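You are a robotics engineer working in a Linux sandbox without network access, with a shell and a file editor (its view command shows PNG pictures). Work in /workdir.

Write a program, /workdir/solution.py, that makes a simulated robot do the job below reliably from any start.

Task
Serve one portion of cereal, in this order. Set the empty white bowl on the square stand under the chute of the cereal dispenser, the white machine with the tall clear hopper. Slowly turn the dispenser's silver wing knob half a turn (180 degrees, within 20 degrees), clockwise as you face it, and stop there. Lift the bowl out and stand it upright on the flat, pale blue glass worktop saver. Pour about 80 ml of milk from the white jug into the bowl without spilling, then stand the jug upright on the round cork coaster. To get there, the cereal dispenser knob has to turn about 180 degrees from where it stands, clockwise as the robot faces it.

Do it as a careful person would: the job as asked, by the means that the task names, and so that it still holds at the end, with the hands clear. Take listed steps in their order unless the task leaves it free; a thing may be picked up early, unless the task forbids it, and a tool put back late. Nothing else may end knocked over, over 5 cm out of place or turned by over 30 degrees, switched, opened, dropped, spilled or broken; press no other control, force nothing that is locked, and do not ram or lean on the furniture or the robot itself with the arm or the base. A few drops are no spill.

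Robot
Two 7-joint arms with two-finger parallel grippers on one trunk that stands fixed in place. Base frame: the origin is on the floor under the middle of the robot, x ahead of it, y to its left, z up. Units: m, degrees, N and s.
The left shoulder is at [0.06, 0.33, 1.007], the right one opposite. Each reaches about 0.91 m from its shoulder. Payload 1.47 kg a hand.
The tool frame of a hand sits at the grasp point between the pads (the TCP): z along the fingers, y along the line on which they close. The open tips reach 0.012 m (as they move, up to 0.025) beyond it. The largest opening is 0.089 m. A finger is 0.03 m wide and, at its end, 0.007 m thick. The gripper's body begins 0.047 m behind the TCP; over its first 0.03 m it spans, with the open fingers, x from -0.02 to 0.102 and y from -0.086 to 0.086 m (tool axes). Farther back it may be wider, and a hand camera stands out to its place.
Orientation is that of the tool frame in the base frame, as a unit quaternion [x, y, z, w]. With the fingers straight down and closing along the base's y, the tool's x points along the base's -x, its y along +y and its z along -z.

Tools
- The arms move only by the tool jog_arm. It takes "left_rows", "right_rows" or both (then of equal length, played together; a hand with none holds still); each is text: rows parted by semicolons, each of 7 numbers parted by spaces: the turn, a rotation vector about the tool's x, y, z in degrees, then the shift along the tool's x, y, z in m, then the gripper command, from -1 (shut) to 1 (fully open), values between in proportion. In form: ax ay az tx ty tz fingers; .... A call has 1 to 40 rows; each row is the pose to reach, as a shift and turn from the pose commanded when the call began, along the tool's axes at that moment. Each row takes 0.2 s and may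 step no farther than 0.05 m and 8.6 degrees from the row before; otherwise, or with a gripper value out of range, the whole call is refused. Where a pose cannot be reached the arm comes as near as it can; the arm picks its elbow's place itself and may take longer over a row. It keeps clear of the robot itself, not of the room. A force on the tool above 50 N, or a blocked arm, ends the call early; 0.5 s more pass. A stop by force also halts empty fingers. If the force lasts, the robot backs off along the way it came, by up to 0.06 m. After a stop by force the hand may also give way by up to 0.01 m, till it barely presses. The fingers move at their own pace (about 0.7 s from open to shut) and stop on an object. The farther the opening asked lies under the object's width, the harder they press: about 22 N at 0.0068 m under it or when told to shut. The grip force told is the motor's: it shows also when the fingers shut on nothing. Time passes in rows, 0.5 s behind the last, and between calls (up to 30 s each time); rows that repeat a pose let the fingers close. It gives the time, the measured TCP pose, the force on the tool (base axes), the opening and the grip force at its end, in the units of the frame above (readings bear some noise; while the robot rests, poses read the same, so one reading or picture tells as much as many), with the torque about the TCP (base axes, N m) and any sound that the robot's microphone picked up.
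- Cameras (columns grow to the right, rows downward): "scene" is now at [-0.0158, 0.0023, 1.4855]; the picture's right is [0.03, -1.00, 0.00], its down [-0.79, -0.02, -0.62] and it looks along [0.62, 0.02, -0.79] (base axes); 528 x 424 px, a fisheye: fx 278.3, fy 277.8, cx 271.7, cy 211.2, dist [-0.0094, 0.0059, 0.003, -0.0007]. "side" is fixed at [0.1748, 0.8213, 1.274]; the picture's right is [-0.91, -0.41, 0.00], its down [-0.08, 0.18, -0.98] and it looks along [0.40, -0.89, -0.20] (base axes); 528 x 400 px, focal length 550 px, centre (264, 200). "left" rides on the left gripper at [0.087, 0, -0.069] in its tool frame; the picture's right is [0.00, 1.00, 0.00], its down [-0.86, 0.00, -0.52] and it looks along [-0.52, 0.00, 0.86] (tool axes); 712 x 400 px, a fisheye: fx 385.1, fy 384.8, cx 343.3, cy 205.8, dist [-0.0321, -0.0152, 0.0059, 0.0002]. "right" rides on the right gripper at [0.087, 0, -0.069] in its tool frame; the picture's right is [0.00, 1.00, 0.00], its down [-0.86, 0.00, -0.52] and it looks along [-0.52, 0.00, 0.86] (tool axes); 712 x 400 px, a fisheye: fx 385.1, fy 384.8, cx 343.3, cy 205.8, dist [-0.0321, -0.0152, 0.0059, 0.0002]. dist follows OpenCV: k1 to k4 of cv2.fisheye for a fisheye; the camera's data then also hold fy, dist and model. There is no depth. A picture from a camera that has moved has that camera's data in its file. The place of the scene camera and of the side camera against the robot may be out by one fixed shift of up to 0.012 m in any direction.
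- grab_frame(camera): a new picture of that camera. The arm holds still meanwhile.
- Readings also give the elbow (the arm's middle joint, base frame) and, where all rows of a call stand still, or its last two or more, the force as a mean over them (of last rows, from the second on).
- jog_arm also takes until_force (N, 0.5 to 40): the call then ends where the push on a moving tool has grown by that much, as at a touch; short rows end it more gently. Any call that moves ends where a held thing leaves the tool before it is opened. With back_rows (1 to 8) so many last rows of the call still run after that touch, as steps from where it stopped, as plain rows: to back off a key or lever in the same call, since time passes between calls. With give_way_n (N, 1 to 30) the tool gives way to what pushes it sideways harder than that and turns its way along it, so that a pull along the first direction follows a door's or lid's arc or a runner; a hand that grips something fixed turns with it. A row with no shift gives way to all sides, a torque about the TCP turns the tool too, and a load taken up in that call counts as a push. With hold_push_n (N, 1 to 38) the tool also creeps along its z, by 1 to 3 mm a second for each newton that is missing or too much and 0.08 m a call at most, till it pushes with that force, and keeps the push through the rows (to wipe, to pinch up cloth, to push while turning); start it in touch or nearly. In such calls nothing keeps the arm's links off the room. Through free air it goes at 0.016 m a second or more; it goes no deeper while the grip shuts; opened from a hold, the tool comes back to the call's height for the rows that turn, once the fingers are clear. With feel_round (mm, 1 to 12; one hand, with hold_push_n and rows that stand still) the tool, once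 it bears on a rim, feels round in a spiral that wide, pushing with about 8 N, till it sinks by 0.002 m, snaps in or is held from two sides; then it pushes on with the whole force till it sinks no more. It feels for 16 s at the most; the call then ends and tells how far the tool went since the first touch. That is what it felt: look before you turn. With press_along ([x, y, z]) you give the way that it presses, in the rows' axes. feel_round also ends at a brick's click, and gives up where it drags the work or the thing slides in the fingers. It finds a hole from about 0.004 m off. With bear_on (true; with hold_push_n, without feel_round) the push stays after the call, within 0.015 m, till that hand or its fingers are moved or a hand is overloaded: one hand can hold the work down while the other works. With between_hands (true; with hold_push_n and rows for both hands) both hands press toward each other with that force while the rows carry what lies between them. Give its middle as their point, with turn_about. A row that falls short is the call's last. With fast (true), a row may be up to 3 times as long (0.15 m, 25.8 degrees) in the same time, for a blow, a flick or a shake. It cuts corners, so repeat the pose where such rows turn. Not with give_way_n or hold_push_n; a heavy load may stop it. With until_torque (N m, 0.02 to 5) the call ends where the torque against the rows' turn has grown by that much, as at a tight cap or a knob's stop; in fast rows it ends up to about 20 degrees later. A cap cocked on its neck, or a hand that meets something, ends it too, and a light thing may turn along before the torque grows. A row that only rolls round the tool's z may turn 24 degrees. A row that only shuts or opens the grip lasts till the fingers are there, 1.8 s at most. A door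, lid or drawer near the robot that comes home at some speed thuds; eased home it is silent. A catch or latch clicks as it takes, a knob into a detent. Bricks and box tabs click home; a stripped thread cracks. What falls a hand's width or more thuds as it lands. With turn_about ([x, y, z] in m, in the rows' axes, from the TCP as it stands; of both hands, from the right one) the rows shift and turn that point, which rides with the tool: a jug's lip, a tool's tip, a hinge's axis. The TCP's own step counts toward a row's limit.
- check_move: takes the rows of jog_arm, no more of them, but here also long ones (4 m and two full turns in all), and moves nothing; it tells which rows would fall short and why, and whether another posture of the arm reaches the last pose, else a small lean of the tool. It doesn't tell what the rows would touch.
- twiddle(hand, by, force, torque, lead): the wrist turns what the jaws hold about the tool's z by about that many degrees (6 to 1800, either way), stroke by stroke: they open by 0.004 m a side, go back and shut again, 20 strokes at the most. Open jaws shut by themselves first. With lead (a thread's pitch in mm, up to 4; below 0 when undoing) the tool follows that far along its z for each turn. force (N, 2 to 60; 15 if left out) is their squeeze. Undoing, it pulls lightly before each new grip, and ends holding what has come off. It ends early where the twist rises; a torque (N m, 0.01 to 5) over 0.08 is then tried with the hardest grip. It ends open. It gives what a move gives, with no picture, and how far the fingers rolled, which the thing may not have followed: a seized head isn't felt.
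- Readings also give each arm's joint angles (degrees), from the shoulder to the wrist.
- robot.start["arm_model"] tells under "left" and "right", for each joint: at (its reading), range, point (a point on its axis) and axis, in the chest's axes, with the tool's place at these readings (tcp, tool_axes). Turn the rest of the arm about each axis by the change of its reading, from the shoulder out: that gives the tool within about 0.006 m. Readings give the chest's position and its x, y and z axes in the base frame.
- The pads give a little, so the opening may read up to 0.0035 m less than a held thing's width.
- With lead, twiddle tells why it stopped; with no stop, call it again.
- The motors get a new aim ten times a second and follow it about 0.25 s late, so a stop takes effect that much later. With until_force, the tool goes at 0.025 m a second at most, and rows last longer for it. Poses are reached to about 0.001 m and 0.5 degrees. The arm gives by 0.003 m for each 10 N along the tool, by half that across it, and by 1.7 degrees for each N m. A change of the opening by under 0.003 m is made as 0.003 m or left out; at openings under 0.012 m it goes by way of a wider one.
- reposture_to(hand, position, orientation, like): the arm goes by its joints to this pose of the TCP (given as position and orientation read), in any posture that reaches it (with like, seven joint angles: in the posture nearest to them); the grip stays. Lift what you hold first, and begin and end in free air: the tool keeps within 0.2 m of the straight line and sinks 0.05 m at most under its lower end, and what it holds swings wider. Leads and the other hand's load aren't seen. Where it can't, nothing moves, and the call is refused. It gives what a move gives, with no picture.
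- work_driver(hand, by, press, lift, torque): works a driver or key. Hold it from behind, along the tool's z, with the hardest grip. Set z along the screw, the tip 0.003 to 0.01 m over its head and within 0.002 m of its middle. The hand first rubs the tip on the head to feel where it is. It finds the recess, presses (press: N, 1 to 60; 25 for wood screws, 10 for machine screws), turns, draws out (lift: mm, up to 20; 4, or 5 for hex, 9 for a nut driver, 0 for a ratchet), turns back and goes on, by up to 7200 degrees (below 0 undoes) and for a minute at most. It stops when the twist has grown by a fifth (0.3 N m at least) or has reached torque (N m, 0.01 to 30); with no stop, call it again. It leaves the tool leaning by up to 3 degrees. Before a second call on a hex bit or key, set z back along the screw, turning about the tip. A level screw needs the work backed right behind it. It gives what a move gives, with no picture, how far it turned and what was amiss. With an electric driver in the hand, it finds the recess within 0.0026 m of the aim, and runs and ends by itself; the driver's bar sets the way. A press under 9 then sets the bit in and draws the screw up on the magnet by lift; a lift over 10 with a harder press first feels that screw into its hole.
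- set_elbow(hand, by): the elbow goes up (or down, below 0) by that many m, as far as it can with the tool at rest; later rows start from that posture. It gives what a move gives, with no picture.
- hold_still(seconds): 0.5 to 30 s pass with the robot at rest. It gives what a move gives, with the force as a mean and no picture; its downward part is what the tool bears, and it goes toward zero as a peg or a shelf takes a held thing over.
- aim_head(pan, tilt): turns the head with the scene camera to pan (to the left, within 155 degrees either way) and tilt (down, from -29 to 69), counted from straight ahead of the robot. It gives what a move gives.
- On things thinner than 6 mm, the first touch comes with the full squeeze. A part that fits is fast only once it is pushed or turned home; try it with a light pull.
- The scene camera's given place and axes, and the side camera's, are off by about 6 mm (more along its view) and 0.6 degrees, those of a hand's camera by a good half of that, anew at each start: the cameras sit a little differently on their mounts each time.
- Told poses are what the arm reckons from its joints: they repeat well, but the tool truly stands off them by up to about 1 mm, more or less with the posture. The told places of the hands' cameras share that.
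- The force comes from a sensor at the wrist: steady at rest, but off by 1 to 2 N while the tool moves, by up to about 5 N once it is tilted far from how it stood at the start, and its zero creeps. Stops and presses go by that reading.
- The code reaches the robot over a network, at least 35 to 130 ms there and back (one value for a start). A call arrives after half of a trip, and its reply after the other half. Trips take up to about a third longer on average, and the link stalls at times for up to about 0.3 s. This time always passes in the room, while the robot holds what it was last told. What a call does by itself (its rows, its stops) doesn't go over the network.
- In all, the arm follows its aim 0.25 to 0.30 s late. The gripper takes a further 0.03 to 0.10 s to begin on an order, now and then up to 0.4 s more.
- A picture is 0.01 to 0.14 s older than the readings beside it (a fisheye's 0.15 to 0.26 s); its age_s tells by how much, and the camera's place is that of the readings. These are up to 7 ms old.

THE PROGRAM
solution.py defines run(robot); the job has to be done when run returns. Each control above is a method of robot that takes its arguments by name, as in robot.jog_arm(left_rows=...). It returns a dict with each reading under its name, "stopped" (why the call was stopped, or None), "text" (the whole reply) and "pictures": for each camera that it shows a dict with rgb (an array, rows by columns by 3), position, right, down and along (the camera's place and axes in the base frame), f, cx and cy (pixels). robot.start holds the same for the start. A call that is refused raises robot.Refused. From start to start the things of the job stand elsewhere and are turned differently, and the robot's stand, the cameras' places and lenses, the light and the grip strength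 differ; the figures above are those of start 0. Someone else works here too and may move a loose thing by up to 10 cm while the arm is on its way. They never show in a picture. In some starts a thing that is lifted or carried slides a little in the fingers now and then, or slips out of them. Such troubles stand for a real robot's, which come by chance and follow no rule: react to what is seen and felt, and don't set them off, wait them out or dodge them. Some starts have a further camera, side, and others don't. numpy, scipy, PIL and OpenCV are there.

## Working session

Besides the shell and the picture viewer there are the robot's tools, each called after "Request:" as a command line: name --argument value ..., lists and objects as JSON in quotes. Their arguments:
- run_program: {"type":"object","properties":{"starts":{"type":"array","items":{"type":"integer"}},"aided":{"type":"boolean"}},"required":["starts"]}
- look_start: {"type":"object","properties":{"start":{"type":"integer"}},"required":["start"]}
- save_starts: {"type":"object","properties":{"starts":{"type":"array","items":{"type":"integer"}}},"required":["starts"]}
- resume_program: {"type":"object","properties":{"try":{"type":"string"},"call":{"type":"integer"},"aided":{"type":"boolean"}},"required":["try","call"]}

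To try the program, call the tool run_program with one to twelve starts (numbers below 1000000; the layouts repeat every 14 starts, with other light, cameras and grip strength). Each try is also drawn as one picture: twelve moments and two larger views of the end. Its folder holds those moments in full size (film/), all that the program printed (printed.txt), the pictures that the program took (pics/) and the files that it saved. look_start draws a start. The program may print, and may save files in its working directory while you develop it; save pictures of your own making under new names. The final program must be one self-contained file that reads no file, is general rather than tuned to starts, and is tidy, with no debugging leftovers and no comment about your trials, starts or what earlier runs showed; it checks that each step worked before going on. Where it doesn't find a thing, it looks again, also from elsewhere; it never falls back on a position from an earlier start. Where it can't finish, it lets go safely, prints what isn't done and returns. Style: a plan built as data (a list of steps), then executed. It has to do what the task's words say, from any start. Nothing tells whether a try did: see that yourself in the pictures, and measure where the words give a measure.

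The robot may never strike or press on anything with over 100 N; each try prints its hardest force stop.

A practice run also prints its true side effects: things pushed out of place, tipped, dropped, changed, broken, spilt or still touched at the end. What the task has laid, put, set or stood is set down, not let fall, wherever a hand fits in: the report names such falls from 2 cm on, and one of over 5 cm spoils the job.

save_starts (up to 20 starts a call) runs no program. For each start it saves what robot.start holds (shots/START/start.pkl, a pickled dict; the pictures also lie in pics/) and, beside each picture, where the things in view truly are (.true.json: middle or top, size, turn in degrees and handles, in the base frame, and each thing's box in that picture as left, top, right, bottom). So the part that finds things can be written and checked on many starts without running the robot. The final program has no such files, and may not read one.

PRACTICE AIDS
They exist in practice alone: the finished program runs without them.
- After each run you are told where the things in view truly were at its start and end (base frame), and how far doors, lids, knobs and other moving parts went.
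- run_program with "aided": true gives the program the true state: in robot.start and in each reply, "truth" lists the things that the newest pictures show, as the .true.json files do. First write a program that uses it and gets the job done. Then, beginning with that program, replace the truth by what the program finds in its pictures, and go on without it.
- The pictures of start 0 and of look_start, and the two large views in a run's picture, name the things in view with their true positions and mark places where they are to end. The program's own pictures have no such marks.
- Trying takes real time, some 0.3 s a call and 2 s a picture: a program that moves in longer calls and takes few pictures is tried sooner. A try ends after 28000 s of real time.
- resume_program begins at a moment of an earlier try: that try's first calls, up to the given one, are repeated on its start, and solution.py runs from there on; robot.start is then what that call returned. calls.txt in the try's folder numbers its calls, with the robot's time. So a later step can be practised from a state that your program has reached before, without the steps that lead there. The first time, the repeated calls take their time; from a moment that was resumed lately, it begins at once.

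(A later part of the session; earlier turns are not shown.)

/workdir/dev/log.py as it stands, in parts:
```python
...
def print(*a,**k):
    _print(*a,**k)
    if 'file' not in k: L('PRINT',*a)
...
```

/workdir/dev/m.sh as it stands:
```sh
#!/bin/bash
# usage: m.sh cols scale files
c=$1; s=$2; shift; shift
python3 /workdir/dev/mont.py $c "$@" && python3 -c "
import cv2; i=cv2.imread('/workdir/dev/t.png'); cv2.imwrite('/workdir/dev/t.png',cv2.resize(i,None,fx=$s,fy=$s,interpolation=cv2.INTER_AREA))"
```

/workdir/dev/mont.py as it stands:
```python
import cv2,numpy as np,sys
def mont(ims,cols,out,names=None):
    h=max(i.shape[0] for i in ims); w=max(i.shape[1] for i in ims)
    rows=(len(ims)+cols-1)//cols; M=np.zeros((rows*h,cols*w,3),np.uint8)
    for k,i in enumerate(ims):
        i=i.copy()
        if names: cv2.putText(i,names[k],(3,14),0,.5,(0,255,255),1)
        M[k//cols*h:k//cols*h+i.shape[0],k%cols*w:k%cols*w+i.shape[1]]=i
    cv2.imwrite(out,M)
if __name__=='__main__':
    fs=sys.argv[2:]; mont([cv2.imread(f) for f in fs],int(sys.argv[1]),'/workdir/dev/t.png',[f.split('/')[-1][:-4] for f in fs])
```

```bash
cd /workdir; for s in 103 108 111; do echo == $s; grep -a "WAY\|STEP" runs/017_start$s/log.txt | cut -c1-140; done; python3 - <<'E'
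from PIL import Image
import glob
ims=[]
for d in sorted(glob.glob('/workdir/runs/017_start*')):
    f=sorted(glob.glob(d+'/film/*.png'))[-1]
    im=Image.open(f).convert('RGB'); w,h=im.size
    ims.append(im.crop((int(w*.33),int(h*.27),int(w*.88),int(h*.68))).resize((480,288),Image.LANCZOS))
W=Image.new('RGB',(480*3,288*4))
for i,im in enumerate(ims): W.paste(im,(480*(i%3),288*(i//3)))
W.save('/workdir/dev/ends017.png')
E
```

```text
== 103
[10] STEP true up the hand cameras True
[12] STEP true up the scene camera True
[12] WAY right jug c24 g1.0 eNone (36,58,up)>(-89,58,up) yaw49 q[17, -9, 17, 118, 5, 39, -4]
[34] WAY right jug c21 g1.0 eNone (37,58,up)>(-90,58,up) yaw49 q[18, 9, 18, 115, -4, 25, 0]
[76] WAY right jug c6 g0.0 eNone (3,70,up)>(-53,70,up) yaw-11 q[5, -1, -25, 101, 8, 62, -25]
[92] WAY right jug c5 g0.0 eNone (2,70,up)>(-54,70,up) yaw-11 q[1, 10, -19, 107, 14, 46, -28]
[126] STEP move the jug out of the way of the knob True
[126] WAY left bowl c28 g0.0 eNone (-36,35,up)>(-56,35,up) yaw55 q[-6, 8, -15, 108, 67, 50, -62]
[143] WAY left bowl c22 g0.0 eNone (-35,36,up)>(-56,33,up) yaw55 q[-3, 25, -10, 98, 77, 41, -68]
[174] STEP set the bowl on the stand True
[214] STEP turn the knob half a turn True
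[214] WAY right bowl c35 g0.0 eNone (94,35,up)>(31,35,up) yaw142 q[10, 28, -10, 79, 60, 84, -139]
[234] WAY right bowl c23 g0.0 eNone (94,35,up)>(30,33,up) yaw142 q[15, 32, -2, 86, 62, 68, -142]
[270] STEP stand the bowl on the saver True
[270] WAY right jug c30 g2.0 e90 (32,15,up)>(73,15,up) yaw30 q[-27, -1, -26, 126, 80, 77, -123]
[294] WAY right jug c26 g2.0 e90 (32,15,up)>(59,14,up) yaw15 q[-18, 14, -16, 122, 99, 65, -133]
[326] STEP pour the milk True
[326] WAY right jug c10 g2.0 eNone (44,14,up)>(74,15,up) yaw30 q[-17, 28, -15, 102, 94, 73, -127]
[353] WAY right jug c7 g0.0 eNone (72,70,up)>(72,70,up) yaw30 q[2, -11, -21, 107, 16, 83, -93]
[369] WAY right jug c7 g0.0 eNone (71,70,up)>(73,70,up) yaw30 q[4, -9, -18, 123, 19, 65, -93]
[400] STEP stand the jug on the coaster True
== 108
[12] STEP true up the hand cameras True
[14] STEP true up the scene camera True
[14] WAY right jug c32 g0.0 eNone (45,70,up)>(102,70,up) yaw-36 q[37, 10, 8, 89, -2, 61, 1]
[40] WAY right jug c23 g0.0 eNone (45,70,up)>(65,71,up) yaw-71 q[38, 20, 8, 92, -4, 48, 3]
[79] WAY right jug c6 g0.0 eNone (-30,70,up)>(31,70,up) yaw-11 q[-54, -8, 50, 105, -3, 62, 28]
[94] WAY right jug c5 g0.0 eNone (-30,70,up)>(33,70,up) yaw-11 q[-51, 6, 49, 112, -19, 47, 38]
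[131] STEP move the jug out of the way of the knob True
[131] WAY left bowl c25 g0.0 eNone (-36,35,up)>(-56,35,up) yaw55 q[-30, 16, -8, 96, 63, 66, -67]
[147] WAY left bowl c22 g0.0 eNone (-36,35,up)>(-56,34,up) yaw55 q[-24, 28, -5, 94, 70, 54, -72]
[179] STEP set the bowl on the stand True
[221] STEP turn the knob half a turn True
[221] WAY right bowl c35 g0.0 eNone (84,35,up)>(51,35,up) yaw162 q[-1, 19, 17, 94, 56, 60, -130]
[239] WAY right bowl c26 g0.0 eNone (85,35,up)>(49,34,up) yaw162 q[7, 31, 20, 91, 56, 45, -132]
[274] STEP stand the bowl on the saver True
[274] WAY right jug c25 g0.0 e90 (28,15,up)>(65,15,up) yaw30 q[23, -28, -58, 139, 73, 45, -119]
[296] WAY right jug c24 g0.0 e90 (25,15,up)>(65,15,up) yaw30 q[40, 14, -67, 132, 116, 62, -134]
[328] STEP pour the milk True
[328] WAY right jug c11 g0.0 eNone (35,15,up)>(80,15,up) yaw45 q[30, 29, -58, 116, 115, 73, -126]
[364] STEP stand the jug on the coaster True
== 111
[11] STEP true up the hand cameras True
[12] STEP true up the scene camera True
[12] WAY right jug c35 g0.0 eNone (28,70,up)>(67,70,up) yaw-71 q[32, 5, 9, 95, -6, 61, 15]
[40] WAY right jug c27 g0.0 eNone (30,70,up)>(65,70,up) yaw-71 q[30, 16, 11, 98, -9, 47, 16]
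[76] WAY right jug c7 g0.0 eNone (-31,70,up)>(19,70,up) yaw-23 q[-51, 9, 54, 93, -20, 66, 39]
[94] WAY right jug c6 g0.0 eNone (-30,70,up)>(21,70,up) yaw-23 q[-43, 19, 46, 100, -30, 52, 44]
[132] STEP move the jug out of the way of the knob True
[132] WAY left bowl c28 g0.0 eNone (-46,35,up)>(-46,35,up) yaw65 q[-36, 14, -10, 98, 59, 80, -75]
[148] WAY left bowl c21 g0.0 eNone (-46,35,up)>(-46,33,up) yaw65 q[-27, 22, -7, 102, 66, 66, -81]
[184] STEP set the bowl on the stand True
[226] STEP turn the knob half a turn True
[226] WAY right bowl c37 g0.0 eNone (84,35,up)>(51,35,up) yaw162 q[-4, 29, 21, 80, 49, 61, -126]
[243] WAY right bowl c25 g0.0 eNone (84,35,up)>(51,34,up) yaw162 q[7, 40, 20, 77, 50, 48, -127]
[278] STEP stand the bowl on the saver True
[278] WAY right jug c27 g0.0 e90 (12,15,up)>(50,15,up) yaw15 q[38, -34, -53, 140, 108, 13, -140]
[303] WAY right jug c21 g0.0 e90 (13,15,up)>(65,15,up) yaw30 q[38, 18, -58, 125, 132, 49, -135]
[335] STEP pour the milk True
[335] WAY right jug c10 g0.0 eNone (35,15,up)>(65,15,up) yaw30 q[22, 36, -51, 105, 118, 72, -122]
[366] STEP stand the jug on the coaster True
```

View /workdir/dev/ends017.png

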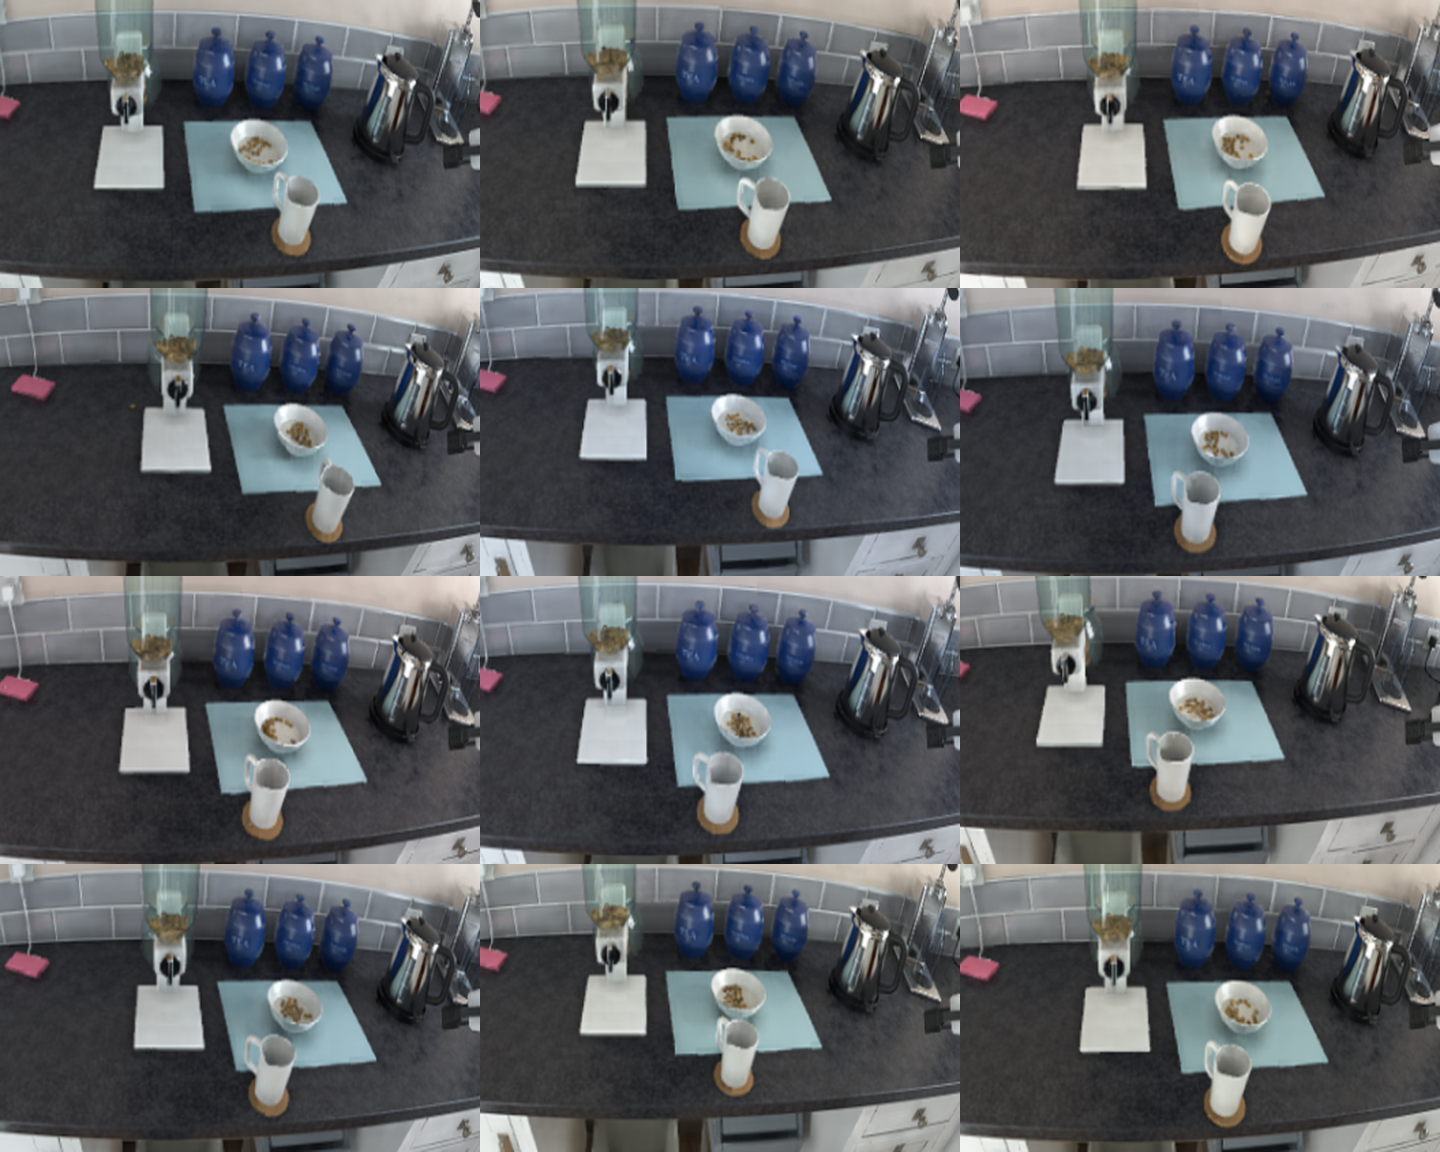

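```bash
cd /workdir; ls runs/017_start104/film runs/017_start104/pics | paste -sd' ' | cut -c1-1500; grep -a -n "WING\|STEP" runs/017_start104/log.txt; sed -n '/STEP set the bowl/,/STEP turn the knob/p' runs/017_start104/log.txt | cut -c1-170; python3 - <<'E'
from PIL import Image
import glob
fs=sorted(glob.glob('/workdir/runs/017_start104/film/*.png'))[6:12]
W=Image.new('RGB',(480*3,360*2))
for i,f in enumerate(fs):
    im=Image.open(f).convert('RGB'); w,h=im.size
    W.paste(im.crop((int(w*.40),int(h*.33),int(w*.40)+120,int(h*.33)+90)).resize((480,360),Image.LANCZOS),(480*(i%3),360*(i//3)))
W.save('/workdir/dev/z104.png')
E
```

```text
runs/017_start104/film: 00_0s.png 01_15s.png 02_30s.png 03_55s.png 04_86s.png 05_100s.png 06_135s.png 07_161s.png 08_187s.png 09_226s.png 10_269s.png 11_307s.png  runs/017_start104/pics: 000_left.json 000_left.png 000_right.json 000_right.png 000_scene.json 000_scene.png 000_side.json 000_side.png 006_left.json 006_left.png 012_right.json 012_right.png 014_scene.json 014_scene.png 015_right.json 015_right.png 016_scene.json 016_scene.png 017_scene.json 017_scene.png 018_scene.json 018_scene.png 023_right.json 023_right.png 026_right.json 026_right.png 031_right.json 031_right.png 032_scene.json 032_scene.png 035_right.json 035_right.png 038_right.json 038_right.png 041_right.json 041_right.png 044_right.json 044_right.png 052_scene.json 052_scene.png 053_scene.json 053_scene.png 057_left.json 057_left.png 059_left.json 059_left.png 064_left.json 064_left.png 065_scene.json 065_scene.png 068_left.json 068_left.png 070_left.json 070_left.png 073_left.json 073_left.png 076_left.json 076_left.png 083_scene.json 083_scene.png 084_scene.json 084_scene.png 089_left.json 089_left.png 092_left.json 092_left.png 105_scene.json 105_scene.png 106_scene.json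 106_scene.png 111_right.json 111_right.png 113_right.json 113_right.png 117_right.json 117_right.png 118_scene.json 118_scene.png 120_right.json 120_right.png 122_right.json 122_right.png 125_right.json 125_right.png 127_right.json 127_right.png 134_scene.json 134_scene.png 135_scene.json 135_scene.png 138_right.json 138_right.png 141
11:[10] STEP true up the hand cameras True
20:[11] STEP true up the scene camera True
64:[86] STEP move the jug out of the way of the knob True
107:[137] STEP set the bowl on the stand True
119:[144] WING_ANGLE 0.0 
123:[148] WING_ANGLE 1.0 
138:[177] STEP turn the knob half a turn True
182:[226] STEP stand the bowl on the saver True
224:[278] STEP pour the milk True
251:[307] STEP stand the jug on the coaster True
[137] STEP set the bowl on the stand True
[137]  #67 scene spot saver True sup0.99 seen0.89 n1  [0.71, -0.38, 0.904]
[137]  #67 scene spot dispenser True sup0.96 seen0.62 n1  [0.704, -0.03, 0.905]
[137]  #67 scene spot coaster True sup0.95 seen1.00 n1  [0.49, -0.375, 0.905]
[137]  #67 scene spot bowl True sup0.93 seen0.46 n1  [0.708, -0.03, 0.916]
[137]  #67 scene spot jug True sup0.89 seen0.86 n1  [0.631, -0.533, 0.91]
[139]    #68 jog l [0.36, 0.55, 1.2] q [-30, -45, -15, 131, 23, 60, -50] F [0.3, -0.3, 0.1] w 0.0356  
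[141]    #69 rep l [0.456, 0.468, 1.121] q [-3, -31, -9, 129, -17, 58, 6] F [-0.2, -0.4, 0.1] w 0.0356  
[142]    #70 rep l [0.55, 0.289, 1.112] q [26, -18, -5, 127, -58, 56, 63] F [0.1, -0.7, 0.8] w 0.0356  
[144]    #71 rep l [0.506, -0.03, 1.109] q [50, -5, 4, 125, -98, 53, 119] F [-0.2, -0.1, 0.8] w 0.0356  
[144]  #72 left spot dispenser False sup0.95 seen0.26 n9  [0.704, -0.03, 0.905]
[144]  #72 left spot bowl True sup0.96 seen0.48 n1  [0.706, -0.029, 0.916]
[144] WING_ANGLE 0.0 
[148]    #73 jog l [0.577, -0.029, 1.064] q [47, 10, 2, 121, -120, 60, 139] F [0.0, 0.4, 0.2] w 0.0356  
[148]  #74 left spot dispenser False sup0.42 seen0.34 n9  [0.704, -0.03, 0.905]
[148]  #74 left spot bowl True sup0.98 seen0.38 n1  [0.705, -0.028, 0.916]
[148] WING_ANGLE 1.0 
[149]    #75 jog l [0.576, -0.03, 1.064] q [47, 10, 2, 121, -120, 61, 138] F [0.1, -0.1, 0.5] w 0.0356  
[153]    #76 jog l [0.636, -0.029, 1.064] q [43, 17, 0, 112, -124, 55, 138] F [0.0, 0.4, 0.5] w 0.0356  
[154]    #77 jog l [0.636, -0.029, 1.064] q [43, 17, 0, 112, -124, 55, 138] F [-0.1, -0.3, 0.4] w 0.012  
[161]    #78 jog l [0.636, -0.029, 1.065] q [50, 17, -8, 111, -123, 53, 49] F [-1.1, 2.9, 0.7] w 0.012  
[168]    #79 jog l [0.636, -0.03, 1.065] q [57, 17, -16, 111, -122, 52, -40] F [0.6, 0.6, 3.1] w 0.012  
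[170]    #81 jog l [0.636, -0.03, 1.064] q [57, 17, -16, 111, -122, 52, -40] F [0.3, 0.5, 0.5] w 0.0356  
[173]    #82 jog l [0.556, -0.029, 1.064] q [62, 7, -12, 124, -118, 61, -42] F [0.4, 0.0, 0.5] w 0.0356  
[175]    #83 rep l [0.51, 0.442, 1.074] q [15, -19, -13, 128, -48, 60, -46] F [0.3, -0.3, 0.8] w 0.0356  
[177]    #84 rep l [0.359, 0.55, 1.2] q [-30, -45, -15, 132, 22, 60, -50] F [0.1, -0.1, -0.2] w 0.0356  
[177]  #85 scene spot saver True sup0.99 seen0.89 n1  [0.71, -0.38, 0.904]
[177]  #85 scene spot dispenser True sup0.96 seen0.62 n1  [0.704, -0.03, 0.905]
[177]  #85 scene spot coaster True sup0.95 seen1.00 n1  [0.49, -0.375, 0.905]
[177]  #85 scene spot bowl True sup0.93 seen0.46 n1  [0.705, -0.028, 0.916]
[177]  #85 scene spot jug True sup0.88 seen0.86 n1  [0.631, -0.533, 0.91]
[177] STEP turn the knob half a turn True
```

View /workdir/dev/z104.png

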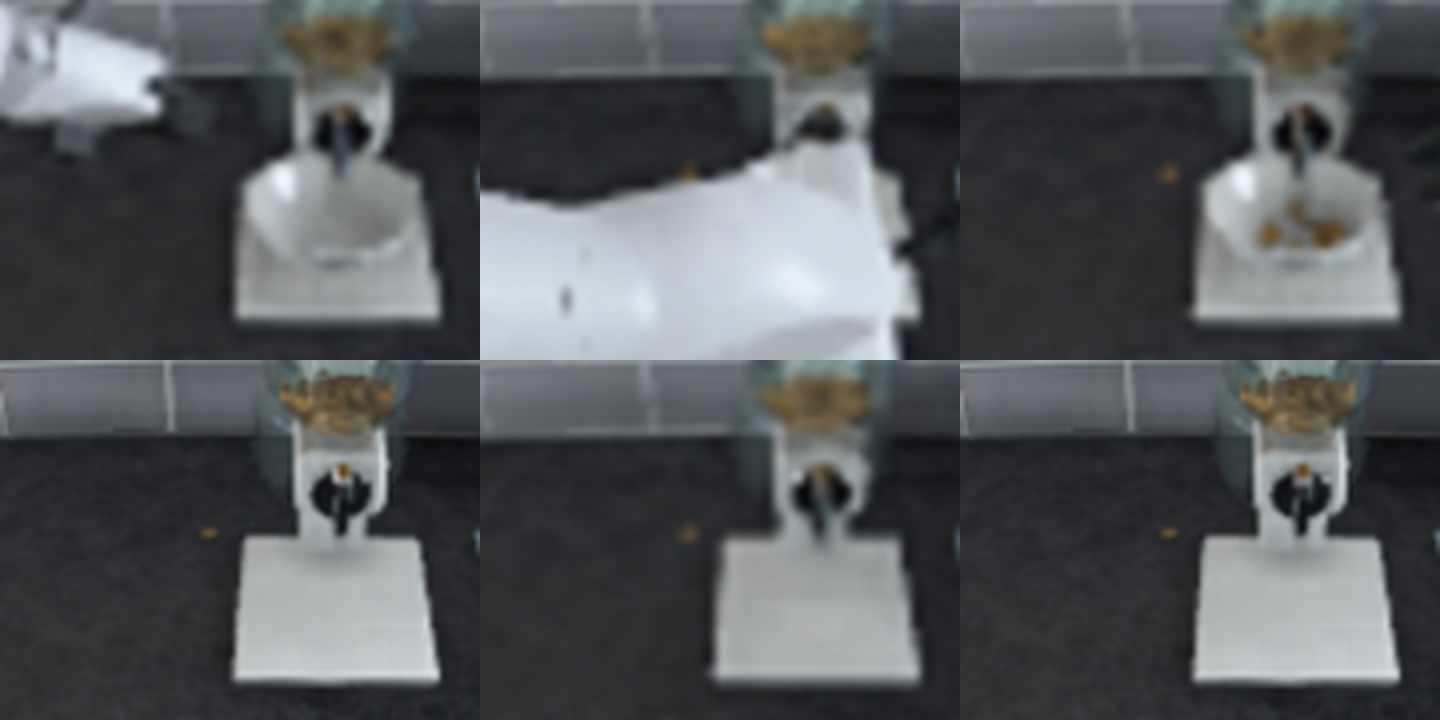

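```bash
cd /workdir; cat > dev/hoops.py <<'E'
import sys,glob,cv2,numpy as np
from PIL import Image
tiles=[]
for d in sorted(sum([glob.glob(f'/workdir/runs/{p}_start*') for p in sys.argv[1:]],[])):
    fs=sorted(glob.glob(d+'/pics/*_scene.png'))
    if len(fs)<8: continue
    a,b=[np.asarray(Image.open(f).convert('RGB')).astype(np.float32) for f in (fs[2],fs[-1])]
    w=lambda x:cv2.GaussianBlur((x[...,0]-x[...,2]),(0,0),0.8)
    dw=w(b)-cv2.dilate(w(a),np.ones((3,3),np.uint8))
    m=(dw>13)&(w(b)>12)
    m[:150]=0
    n,lab,st,c=cv2.connectedComponentsWithStats(m.astype(np.uint8))
    white=cv2.blur((b.min(axis=2)>0.75*np.percentile(b.min(axis=2)[150:260,150:450],97)).astype(np.float32),(21,21))
    out=[(int(c[i][0]),int(c[i][1]),int(st[i][4])) for i in range(1,n) if 60<c[i][0]<470 and c[i][1]<330]
    big=cv2.dilate(m.astype(np.uint8),np.ones((13,13),np.uint8)); n2,lab2,st2,c2=cv2.connectedComponentsWithStats(big)
    sizes=[m[lab2==i].sum() for i in range(1,n2)]
    main=np.argmax(sizes)+1 if sizes else 0
    stray=[o for o in out if np.hypot(o[0]-c2[main][0],o[1]-c2[main][1])>17]
    print(d.split('/')[-1],stray)
    if stray:
        im=b.astype(np.uint8).copy()
        for x,y,_ in stray: cv2.circle(im,(x,y),8,(255,0,0),1)
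        im=cv2.resize(im[130:330,140:470],None,fx=1.45,fy=1.45,interpolation=cv2.INTER_CUBIC); cv2.putText(im,d.split('/')[-1],(3,14),0,.5,(255,255,0),1); tiles.append(im)
if tiles:
    while len(tiles)%3: tiles.append(tiles[0]*0)
    Image.fromarray(np.vstack([np.hstack(tiles[i:i+3]) for i in range(0,len(tiles),3)])).save('/workdir/dev/t.png')
E
ls runs | paste -sd' '; python3 dev/hoops.py 007 008 009 010 011 012 013 014 015 016 017 | paste -sd';' | sed 's/_start/\//g'
```

```text
002_start0 003_start0 004_start0 005_start0 006_start0 007_start21 007_start22 007_start23 007_start24 007_start25 007_start26 008_start0 008_start1 008_start2 008_start3 009_start3 010_start0 010_start10 010_start11 010_start12 010_start13 010_start15 010_start4 010_start5 010_start6 010_start7 010_start8 010_start9 011_start8 012_start8 013_start0 013_start8 014_start29 014_start30 014_start31 014_start32 014_start33 014_start34 014_start35 014_start37 014_start38 014_start39 014_start40 014_start41 015_start42 015_start43 015_start44 015_start45 015_start46 015_start49 016_start100 017_start101 017_start102 017_start103 017_start104 017_start105 017_start106 017_start107 017_start108 017_start109 017_start110 017_start111 017_start112
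008/0 [(322, 195, 4), (318, 220, 7)];008/1 [];008/2 [(174, 181, 73), (286, 194, 1)];008/3 [(220, 191, 19), (241, 243, 31)];010/8 [];011/8 [(353, 266, 201)];013/0 [(258, 154, 8), (264, 153, 2)];013/8 [];014/29 [];014/30 [(174, 182, 73), (311, 241, 30)];014/31 [(232, 195, 14)];014/32 [];014/33 [];014/34 [];014/35 [];014/37 [(208, 196, 15)];014/38 [(261, 191, 10), (329, 230, 623)];014/39 [(314, 224, 21)];014/40 [];014/41 [];015/42 [];015/43 [];015/44 [(175, 184, 73)];015/45 [];015/46 [];015/49 [(379, 216, 1), (379, 227, 3)];016/100 [(175, 182, 75)];017/101 [];017/102 [];017/103 [];017/104 [(251, 185, 15)];017/105 [];017/106 [];017/107 [];017/108 [];017/109 [];017/110 [(279, 153, 2), (280, 170, 1)];017/111 [];017/112 []
```

View /workdir/dev/t.png

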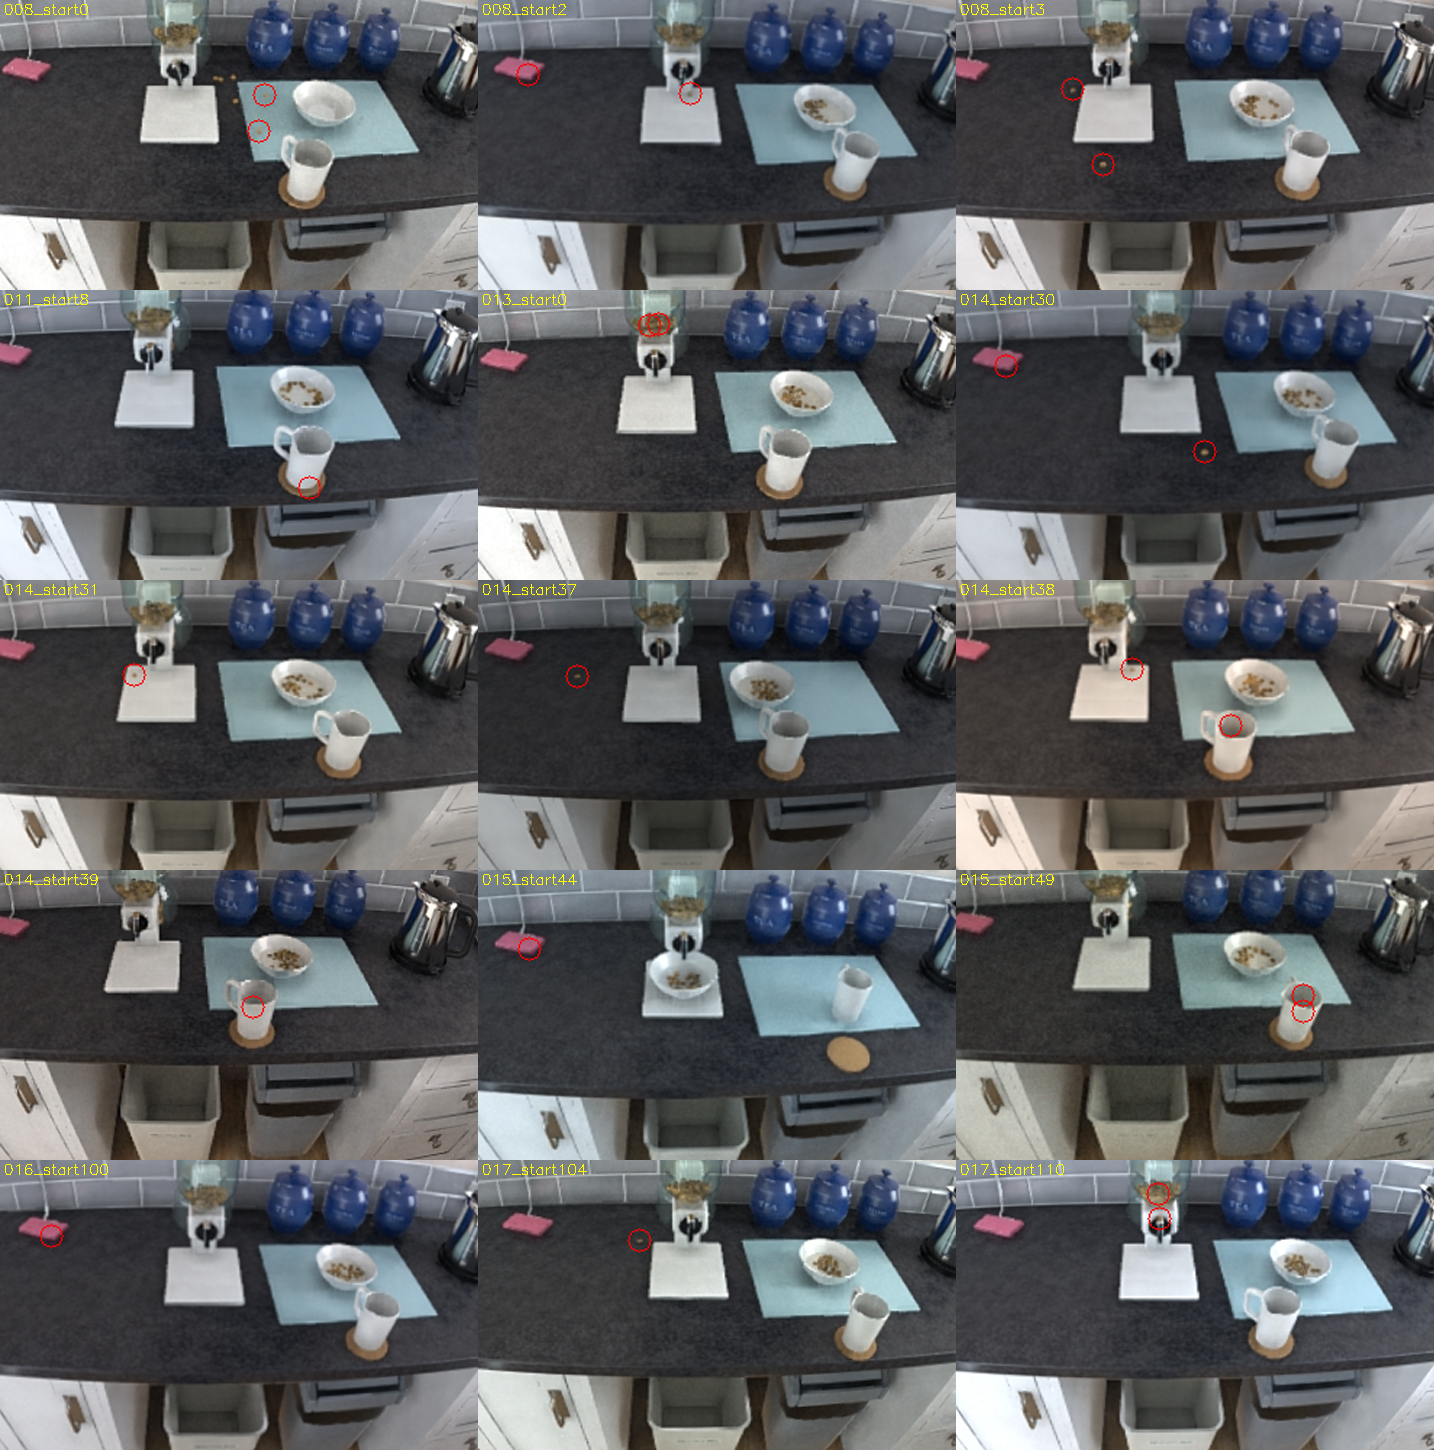

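```bash
cd /workdir; d=runs/008_start0; sed -n '/STEP turn the knob/,/STEP stand the bowl/p' $d/log.txt | cut -c1-190; ls $d/pics | grep png | paste -sd' '
```

```text
[134] STEP turn the knob half a turn True
[134]  #79 scene spot saver True sup0.99 seen0.89 n1 err(1,-1,-1,0d) [0.711, -0.331, 0.904]
[134]  #79 scene spot dispenser True sup0.96 seen0.61 n1 err(2,0,0,0d) [0.706, 0.02, 0.905]
[134]  #79 scene spot coaster True sup0.96 seen1.00 n1 err(-1,-1,-1) [0.484, -0.223, 0.904]
[134]  #79 scene spot bowl True sup0.92 seen0.39 n1 err(-1,-4,-0) [0.701, 0.02, 0.916]
[134]  #79 scene spot jug True sup0.93 seen0.76 n1 err(0,1,-2,-1d) [0.631, -0.483, 0.908]
[134] WAY right bowl c25 g2.4 eNone (-18,37,up)>(-46,37,up) yaw-158 q[-65, -62, 84, 110, 32, 38, 72]
[138]    #80 jog r [0.36, -0.55, 1.2] q [-30, -45, -15, 131, 22, 60, -50] F [0.5, 0.3, 0.0] w 0.0223  
[140]    #81 rep r [0.485, -0.29, 1.298] q [-47, -53, 34, 121, 26, 49, 11] F [0.2, 0.4, 0.5] w 0.0223  
[142]    #82 rep r [0.572, -0.007, 1.064] q [-65, -62, 84, 110, 32, 39, 72] F [0.3, 0.4, 0.4] w 0.0223  
[142]  #83 right spot bowl True sup0.99 seen0.55 n1 err(-1,-4,-0) [0.701, 0.02, 0.916]
[142]  #83 right spot dispenser True sup0.98 seen0.65 n1 err(-0,-1,1,-0d) [0.704, 0.019, 0.906]
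[144]    #84 jog r [0.619, -0.023, 0.998] q [-74, -63, 94, 110, 36, 28, 71] F [0.5, 0.7, 0.1] w 0.0223  
[144]  #85 right spot bowl True sup0.99 seen0.56 n1 err(-1,0,-1) [0.701, 0.024, 0.916]
[144]  #85 right spot dispenser True sup0.96 seen0.46 n1 err(-1,-1,1,-0d) [0.703, 0.019, 0.906]
[148]    #86 jog r [0.656, -0.03, 0.967] q [-83, -64, 100, 105, 38, 25, 70] F [0.3, 0.8, -0.2] w 0.0223  
[149]    #87 jog r [0.656, -0.029, 0.968] q [-83, -64, 100, 105, 38, 25, 70] F [0.9, 1.9, 2.3] w 0.0065  
[151]    #88 jog r [0.656, -0.03, 0.978] q [-82, -64, 99, 104, 36, 27, 71] F [-0.2, -0.3, -5.2] w 0.0065  
[151]  #89 right hold bowl ['0.98/0.31', '0.99/0.30'] err(3,2,-1) tilt 1.1 true 1 grip [71.0, -6.0, 52.0]
[151]  #89 right spot saver True sup0.98 seen0.38 n1 err(1,-1,-1,0d) [0.711, -0.331, 0.904]
[151]  #90 scene spot saver True sup0.99 seen0.89 n1 err(1,-1,-1,0d) [0.711, -0.331, 0.904]
[151]  #90 scene spot dispenser False sup0.58 seen0.25 n9 err(-2,-1,1,-0d) [0.703, 0.019, 0.906]
[151]  #90 scene spot coaster True sup0.96 seen1.00 n1 err(-1,-1,-1) [0.484, -0.223, 0.904]
[151]  #90 scene spot jug True sup0.91 seen0.76 n1 err(0,1,-2,-1d) [0.631, -0.483, 0.908]
[151] WAY right bowl c21 g2.4 eNone (-18,37,up)>(-46,35,up) yaw-158 q[-82, -64, 99, 104, 36, 27, 71]
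[155]    #91 jog r [0.635, -0.223, 0.978] q [-85, -71, 90, 116, 36, 37, 81] F [0.2, 0.4, -3.0] w 0.0065  
[155]  #92 right hold bowl ['0.99/0.50', '0.87/0.54'] err(2,-0,-2) tilt 1.4 true 1 grip [68.0, -5.0, 54.0]
[155]  #92 right spot saver True sup0.99 seen0.28 n9 err(-1,-1,-0,-0d) [0.709, -0.331, 0.905]
[160]    #93 jog r [0.633, -0.333, 0.98] q [-91, -62, 91, 125, 38, 25, 68] F [0.2, 0.2, -2.9] w 0.0065  
[160]  #94 right hold bowl ['0.99/0.50', '0.99/0.50'] err(1,-0,-2) tilt 0.2 true 0 grip [68.0, -4.0, 54.0]
[162]    #95 jog r [0.633, -0.333, 0.971] q [-91, -62, 92, 125, 38, 24, 69] F [0.2, 0.5, -2.5] w 0.0065  
[164]    #96 jog r [0.634, -0.333, 0.962] q [-92, -62, 93, 125, 39, 22, 69] F [0.4, 0.7, -1.9] w 0.0065 stopped in row 6 (right hand): the force on the tool changed by as much as was asked; 
[165]    #97 jog r [0.634, -0.333, 0.962] q [-92, -62, 93, 125, 39, 22, 69] F [0.3, 0.3, 0.0] w 0.0228  
[167]    #98 jog r [0.606, -0.303, 0.991] q [-83, -64, 86, 128, 37, 29, 71] F [0.4, 0.4, 0.1] w 0.0228  
[170]    #99 jog r [0.574, -0.269, 1.065] q [-74, -66, 74, 125, 31, 42, 72] F [0.3, 0.4, 0.0] w 0.0228  
[172]    #100 rep r [0.458, -0.383, 1.255] q [-51, -55, 29, 128, 26, 50, 11] F [0.3, 0.8, 0.1] w 0.0228  
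[174]    #101 rep r [0.36, -0.55, 1.2] q [-31, -45, -15, 132, 23, 60, -50] F [0.4, 0.4, -0.1] w 0.0228  
[174]  #102 scene spot saver True sup0.98 seen0.79 n1 err(-1,-1,-0,-0d) [0.709, -0.331, 0.905]
[174]  #102 scene spot dispenser True sup0.98 seen1.00 n1 err(-2,-1,1,-0d) [0.703, 0.019, 0.906]
[174]  #102 scene spot coaster True sup0.96 seen1.00 n1 err(-1,-1,-1) [0.484, -0.223, 0.904]
[174]  #102 scene spot bowl True sup0.96 seen0.83 n1 err(1,0,-0) [0.699, -0.311, 0.909]
[174]  #102 scene spot jug True sup0.93 seen0.76 n1 err(0,1,-2,-1d) [0.631, -0.483, 0.908]
[174] STEP stand the bowl on the saver True
000_left.png 000_right.png 000_scene.png 000_side.png 007_left.png 013_right.png 014_scene.png 015_scene.png 016_right.png 017_scene.png 022_right.png 024_right.png 029_right.png 030_scene.png 033_right.png 035_right.png 044_scene.png 045_scene.png 048_left.png 051_left.png 056_left.png 057_scene.png 059_left.png 062_left.png 070_scene.png 071_scene.png 077_left.png 079_left.png 095_scene.png 096_scene.png 101_right.png 103_right.png 108_right.png 109_scene.png 111_right.png 114_right.png 123_scene.png 124_scene.png 127_right.png 130_right.png 134_right.png 138_right.png 140_right.png 141_right.png 143_right.png 146_right.png 149_right.png 152_right.png 155_right.png 156_right.png 158_right.png 160_right.png 164_right.png 167_right.png 169_right.png 170_right.png 173_right.png 175_right.png 178_right.png 182_right.png 184_right.png 185_right.png 188_right.png 190_right.png 191_right.png 200_scene.png 203_right.png 205_right.png 210_right.png 213_right.png 215_right.png 216_right.png 217_scene.png 219_right.png 220_scene.png 222_right.png 229_scene.png
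```

```bash
cd /workdir; p=runs/008_start0/pics; dev/m.sh 2 1 $p/103_right.png $p/108_right.png $p/111_right.png $p/114_right.png; ls -t dev/*.png | head -1; sed -n 104,116p runs/008_start0/calls.txt | cut -c1-260
```

```text
dev/t.png
104 179.8 s jog_arm
105 182.1 s reposture_to
106 182.2 s grab_frame
107 184.6 s jog_arm
108 184.7 s grab_frame
109 190.3 s jog_arm
110 192.1 s jog_arm
111 193.8 s jog_arm
112 194.0 s grab_frame
113 198.8 s jog_arm
114 200.0 s hold_still
115 200.1 s grab_frame
116 201.4 s hold_still
```

View /workdir/dev/t.png

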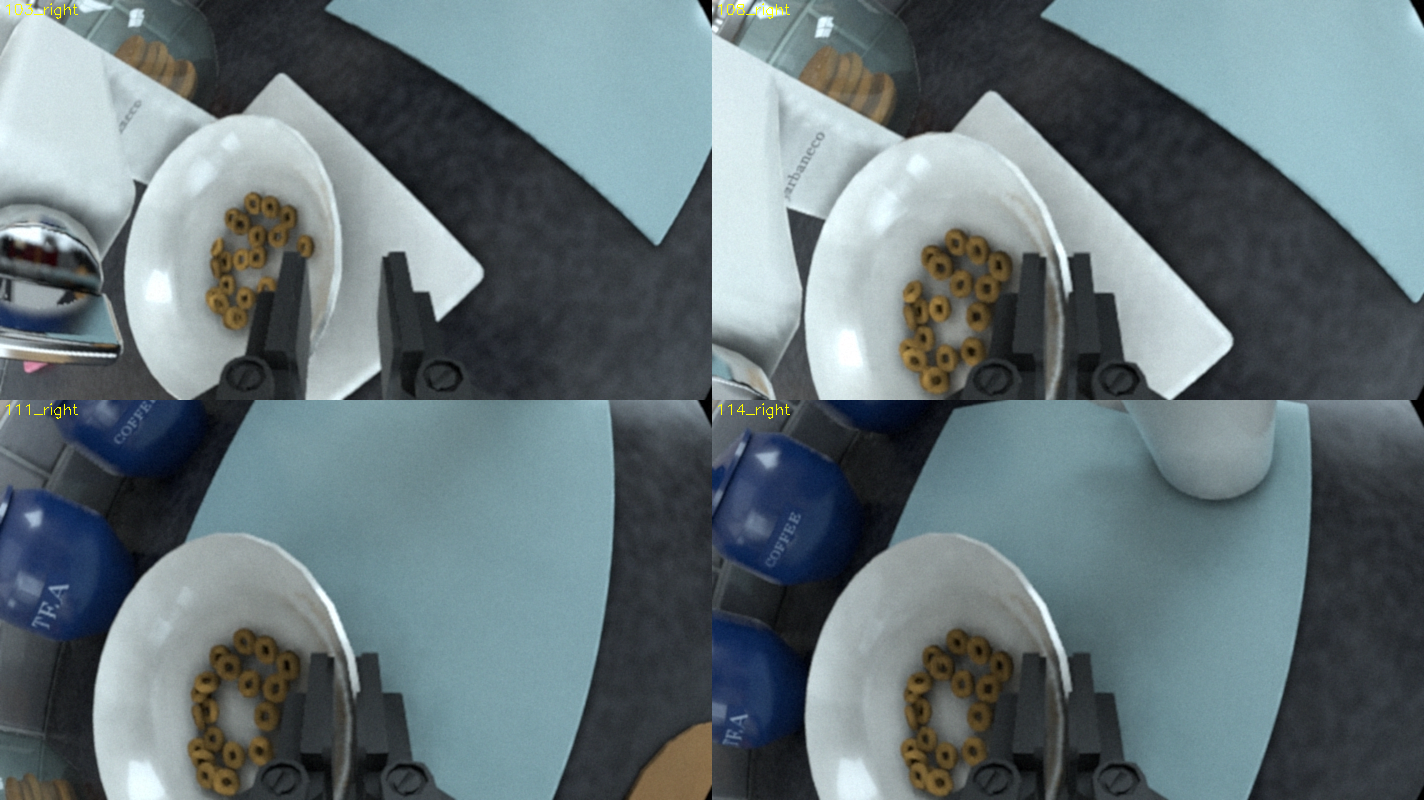

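```bash
cd /workdir; p=runs/008_start0/pics; dev/m.sh 4 0.5 $p/124_scene.png $p/127_right.png $p/138_right.png $p/143_right.png $p/146_right.png $p/149_right.png $p/152_right.png $p/156_right.png $p/160_right.png $p/164_right.png $p/167_right.png $p/173_right.png $p/178_right.png $p/182_right.png $p/188_right.png $p/200_scene.png; sed -n '/STEP stand the bowl/,/STEP pour/p' runs/008_start0/log.txt | grep -a -v "spot" | cut -c1-170 | head -60
```

```text
[174] STEP stand the bowl on the saver True
[174] WAY right jug c19 g0.0 e90 (24,15,up)>(65,15,up) yaw30 q[-11, -13, -35, 136, 83, 61, -122]
[180]    #104 jog r [0.36, -0.55, 1.2] q [-31, -44, -15, 131, 23, 60, -51] F [0.3, 0.4, -0.1] w 0.0888  
[182]    #105 rep r [0.504, -0.54, 1.064] q [-12, -12, -34, 136, 83, 62, -122] F [0.4, 0.2, 0.5] w 0.0888  
[185]    #107 jog r [0.557, -0.517, 0.986] q [-8, 2, -32, 135, 99, 63, -136] F [0.5, 0.3, 0.4] w 0.0888  
[190]    #109 jog r [0.626, -0.485, 0.964] q [-5, 13, -28, 126, 108, 61, -136] F [0.4, 0.2, 0.0] w 0.0888  
[192]    #110 jog r [0.627, -0.485, 0.965] q [-5, 13, -27, 126, 108, 61, -136] F [0.4, 0.2, 0.4] w 0.072  
[194]    #111 jog r [0.627, -0.485, 0.98] q [-5, 11, -27, 126, 107, 59, -134] F [0.8, 0.3, -3.3] w 0.072  
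[194]  #112 right hold jug ['0.89/0.59', '0.89/0.59'] err(0,0,-2,-0d) tilt 0.5 true 0 grip [-3.0, -2.0, 56.0]
[194] WAY right jug c19 g0.0 e90 (25,15,up)>(65,15,up) yaw30 q[-5, 11, -27, 126, 107, 59, -134]
[199]    #113 jog r [0.695, -0.457, 0.985] q [-5, 23, -25, 110, 103, 67, -128] F [-0.6, -0.7, 2.9] w 0.0725  
[200]  #115 right hold jug ['0.29/0.60', '0.27/0.56'] err(10,5,19,12d) tilt 0.5 true 3 grip [-3.0, -2.0, 56.0]
[200] MILK_LEVEL 0.07950000000000007 
[201]  #117 right hold jug ['0.32/0.59', '0.31/0.55'] err(10,5,19,12d) tilt 0.5 true 3 grip [-3.0, -2.0, 56.0]
[201] MILK_LEVEL 0.07900000000000007 
[201] MEASURE_MILK 237.74421351323537 
[205]    #119 jog r [0.695, -0.429, 1.011] q [5, 14, -25, 112, 92, 44, -134] F [0.4, 0.2, -3.3] w 0.0725  
[205]  #120 right hold jug ['0.32/0.60', '0.36/0.59'] err(10,-8,18,12d) tilt 23.5 true 23 grip [-3.0, -2.0, 56.0]
[211]    #121 jog r [0.694, -0.407, 1.026] q [13, 9, -22, 114, 79, 22, -135] F [0.3, 0.4, -3.5] w 0.0725  
[211]  #122 right hold jug ['0.24/0.62', '0.27/0.59'] err(9,-20,23,11d) tilt 45.8 true 45 grip [-3.0, -2.0, 56.0]
[213]    #123 jog r [0.696, -0.404, 1.028] q [15, 9, -22, 115, 77, 18, -136] F [0.6, 0.3, -3.4] w 0.0725  
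[215]  #125 right hold jug ['0.29/0.61', '0.30/0.59'] err(10,-21,23,11d) tilt 49.8 true 49 grip [-3.0, -2.0, 56.0]
[220]    #126 jog r [0.695, -0.456, 0.985] q [-4, 24, -27, 110, 104, 68, -128] F [-1.0, 0.5, 3.2] w 0.0725  
[220] TIP_JUG 49.8044986077973 (90, 30.00842298664817, 49.7514927531825)
[221]  #128 right hold jug ['0.30/0.60', '0.30/0.55'] err(9,5,19,12d) tilt 0.4 true 3 grip [-3.0, -2.0, 56.0]
[221] MILK_LEVEL 0.07900000000000007 
[222]  #130 right hold jug ['0.27/0.60', '0.27/0.56'] err(9,5,19,12d) tilt 0.4 true 3 grip [-3.0, -2.0, 56.0]
[222] MILK_LEVEL 0.07950000000000007 
[222] MEASURE_MILK 237.74421351323537 
[226]    #132 jog r [0.695, -0.423, 1.012] q [9, 13, -27, 113, 90, 39, -135] F [0.6, 0.2, -3.3] w 0.0725  
[226]  #133 right hold jug ['0.33/0.61', '0.31/0.59'] err(8,-11,18,12d) tilt 28.3 true 27 grip [-3.0, -2.0, 56.0]
[232]    #134 jog r [0.694, -0.404, 1.028] q [17, 9, -24, 115, 76, 18, -136] F [0.5, 0.4, -3.5] w 0.0725  
[232]  #135 right hold jug ['0.29/0.62', '0.29/0.63'] err(9,-22,24,10d) tilt 50.3 true 49 grip [-3.0, -2.0, 56.0]
[234]    #136 jog r [0.696, -0.402, 1.029] q [18, 9, -24, 115, 74, 14, -135] F [0.7, 0.4, -3.4] w 0.0725  
[237]  #138 right hold jug ['0.22/0.62', '0.29/0.61'] err(9,-23,25,10d) tilt 54.1 true 53 grip [-3.0, -2.0, 56.0]
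[241]    #139 jog r [0.695, -0.455, 0.985] q [-5, 24, -25, 110, 103, 67, -128] F [-0.7, 0.6, 3.3] w 0.0725  
[241] TIP_JUG 54.14969040496355 (90, np.float64(34.50842298664817), np.float64(54.2514927531825))
[242]  #141 right hold jug ['0.27/0.60', '0.29/0.56'] err(9,4,19,11d) tilt 0.2 true 3 grip [-3.0, -2.0, 56.0]
[242] MILK_LEVEL 0.07925000000000007 
[244]  #143 right hold jug ['0.25/0.59', '0.31/0.56'] err(8,4,19,11d) tilt 0.2 true 3 grip [-3.0, -2.0, 56.0]
[244] MILK_LEVEL 0.07925000000000007 
[244] MEASURE_MILK 237.74421351323537 
[248]    #145 jog r [0.695, -0.423, 1.012] q [7, 12, -25, 113, 90, 39, -135] F [0.5, 0.4, -3.3] w 0.0725  
[248]  #146 right hold jug ['0.28/0.60', '0.30/0.57'] err(8,-11,19,12d) tilt 28.3 true 27 grip [-3.0, -2.0, 56.0]
[254]    #147 jog r [0.695, -0.404, 1.028] q [16, 9, -22, 115, 76, 17, -135] F [0.5, 0.3, -3.1] w 0.0725  
[254]  #148 right hold jug ['0.25/0.62', '0.28/0.60'] err(9,-22,24,10d) tilt 50.5 true 49 grip [-3.0, -2.0, 56.0]
[256]    #149 jog r [0.695, -0.402, 1.03] q [17, 8, -22, 116, 74, 14, -135] F [0.3, 0.3, -3.3] w 0.0725  
[258]  #151 right hold jug ['0.22/0.61', '0.31/0.61'] err(8,-24,26,9d) tilt 54.2 true 53 grip [-3.0, -2.0, 56.0]
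[263]    #152 jog r [0.695, -0.455, 0.984] q [-3, 24, -28, 110, 104, 68, -129] F [0.7, -0.1, 4.0] w 0.0725  
[263] TIP_JUG 54.20458750221352 (90, np.float64(34.50842298664817), np.float64(54.2514927531825))
[264]  #154 right hold jug ['0.30/0.60', '0.30/0.56'] err(9,3,19,12d) tilt 0.8 true 2 grip [-3.0, -2.0, 56.0]
[264] MILK_LEVEL 0.07950000000000007 
[265]  #156 right hold jug ['0.28/0.61', '0.27/0.58'] err(9,3,19,12d) tilt 0.8 true 2 grip [-3.0, -2.0, 56.0]
[265] MILK_LEVEL 0.08000000000000007 
[265] MEASURE_MILK 239.9191895585089 
[265]  #157 right hold jug ['0.27/0.60', '0.27/0.57'] err(9,3,19,12d) tilt 0.8 true 2 grip [-3.0, -2.0, 56.0]
[265] WAY right jug c18 g0.0 e90 (35,14,up)>(65,15,up) yaw30 q[-3, 24, -28, 110, 104, 68, -129]
[270]    #158 jog r [0.695, -0.455, 0.984] q [-3, 24, -28, 110, 104, 68, -128] F [-1.2, 0.3, 8.5] w 0.0725  
[271]  #160 right hold jug ['0.25/0.60', '0.31/0.59'] err(9,4,18,11d) tilt 0.4 true 2 grip [-3.0, -2.0, 56.0]
[271] MILK_LEVEL 0.08000000000000007 
```

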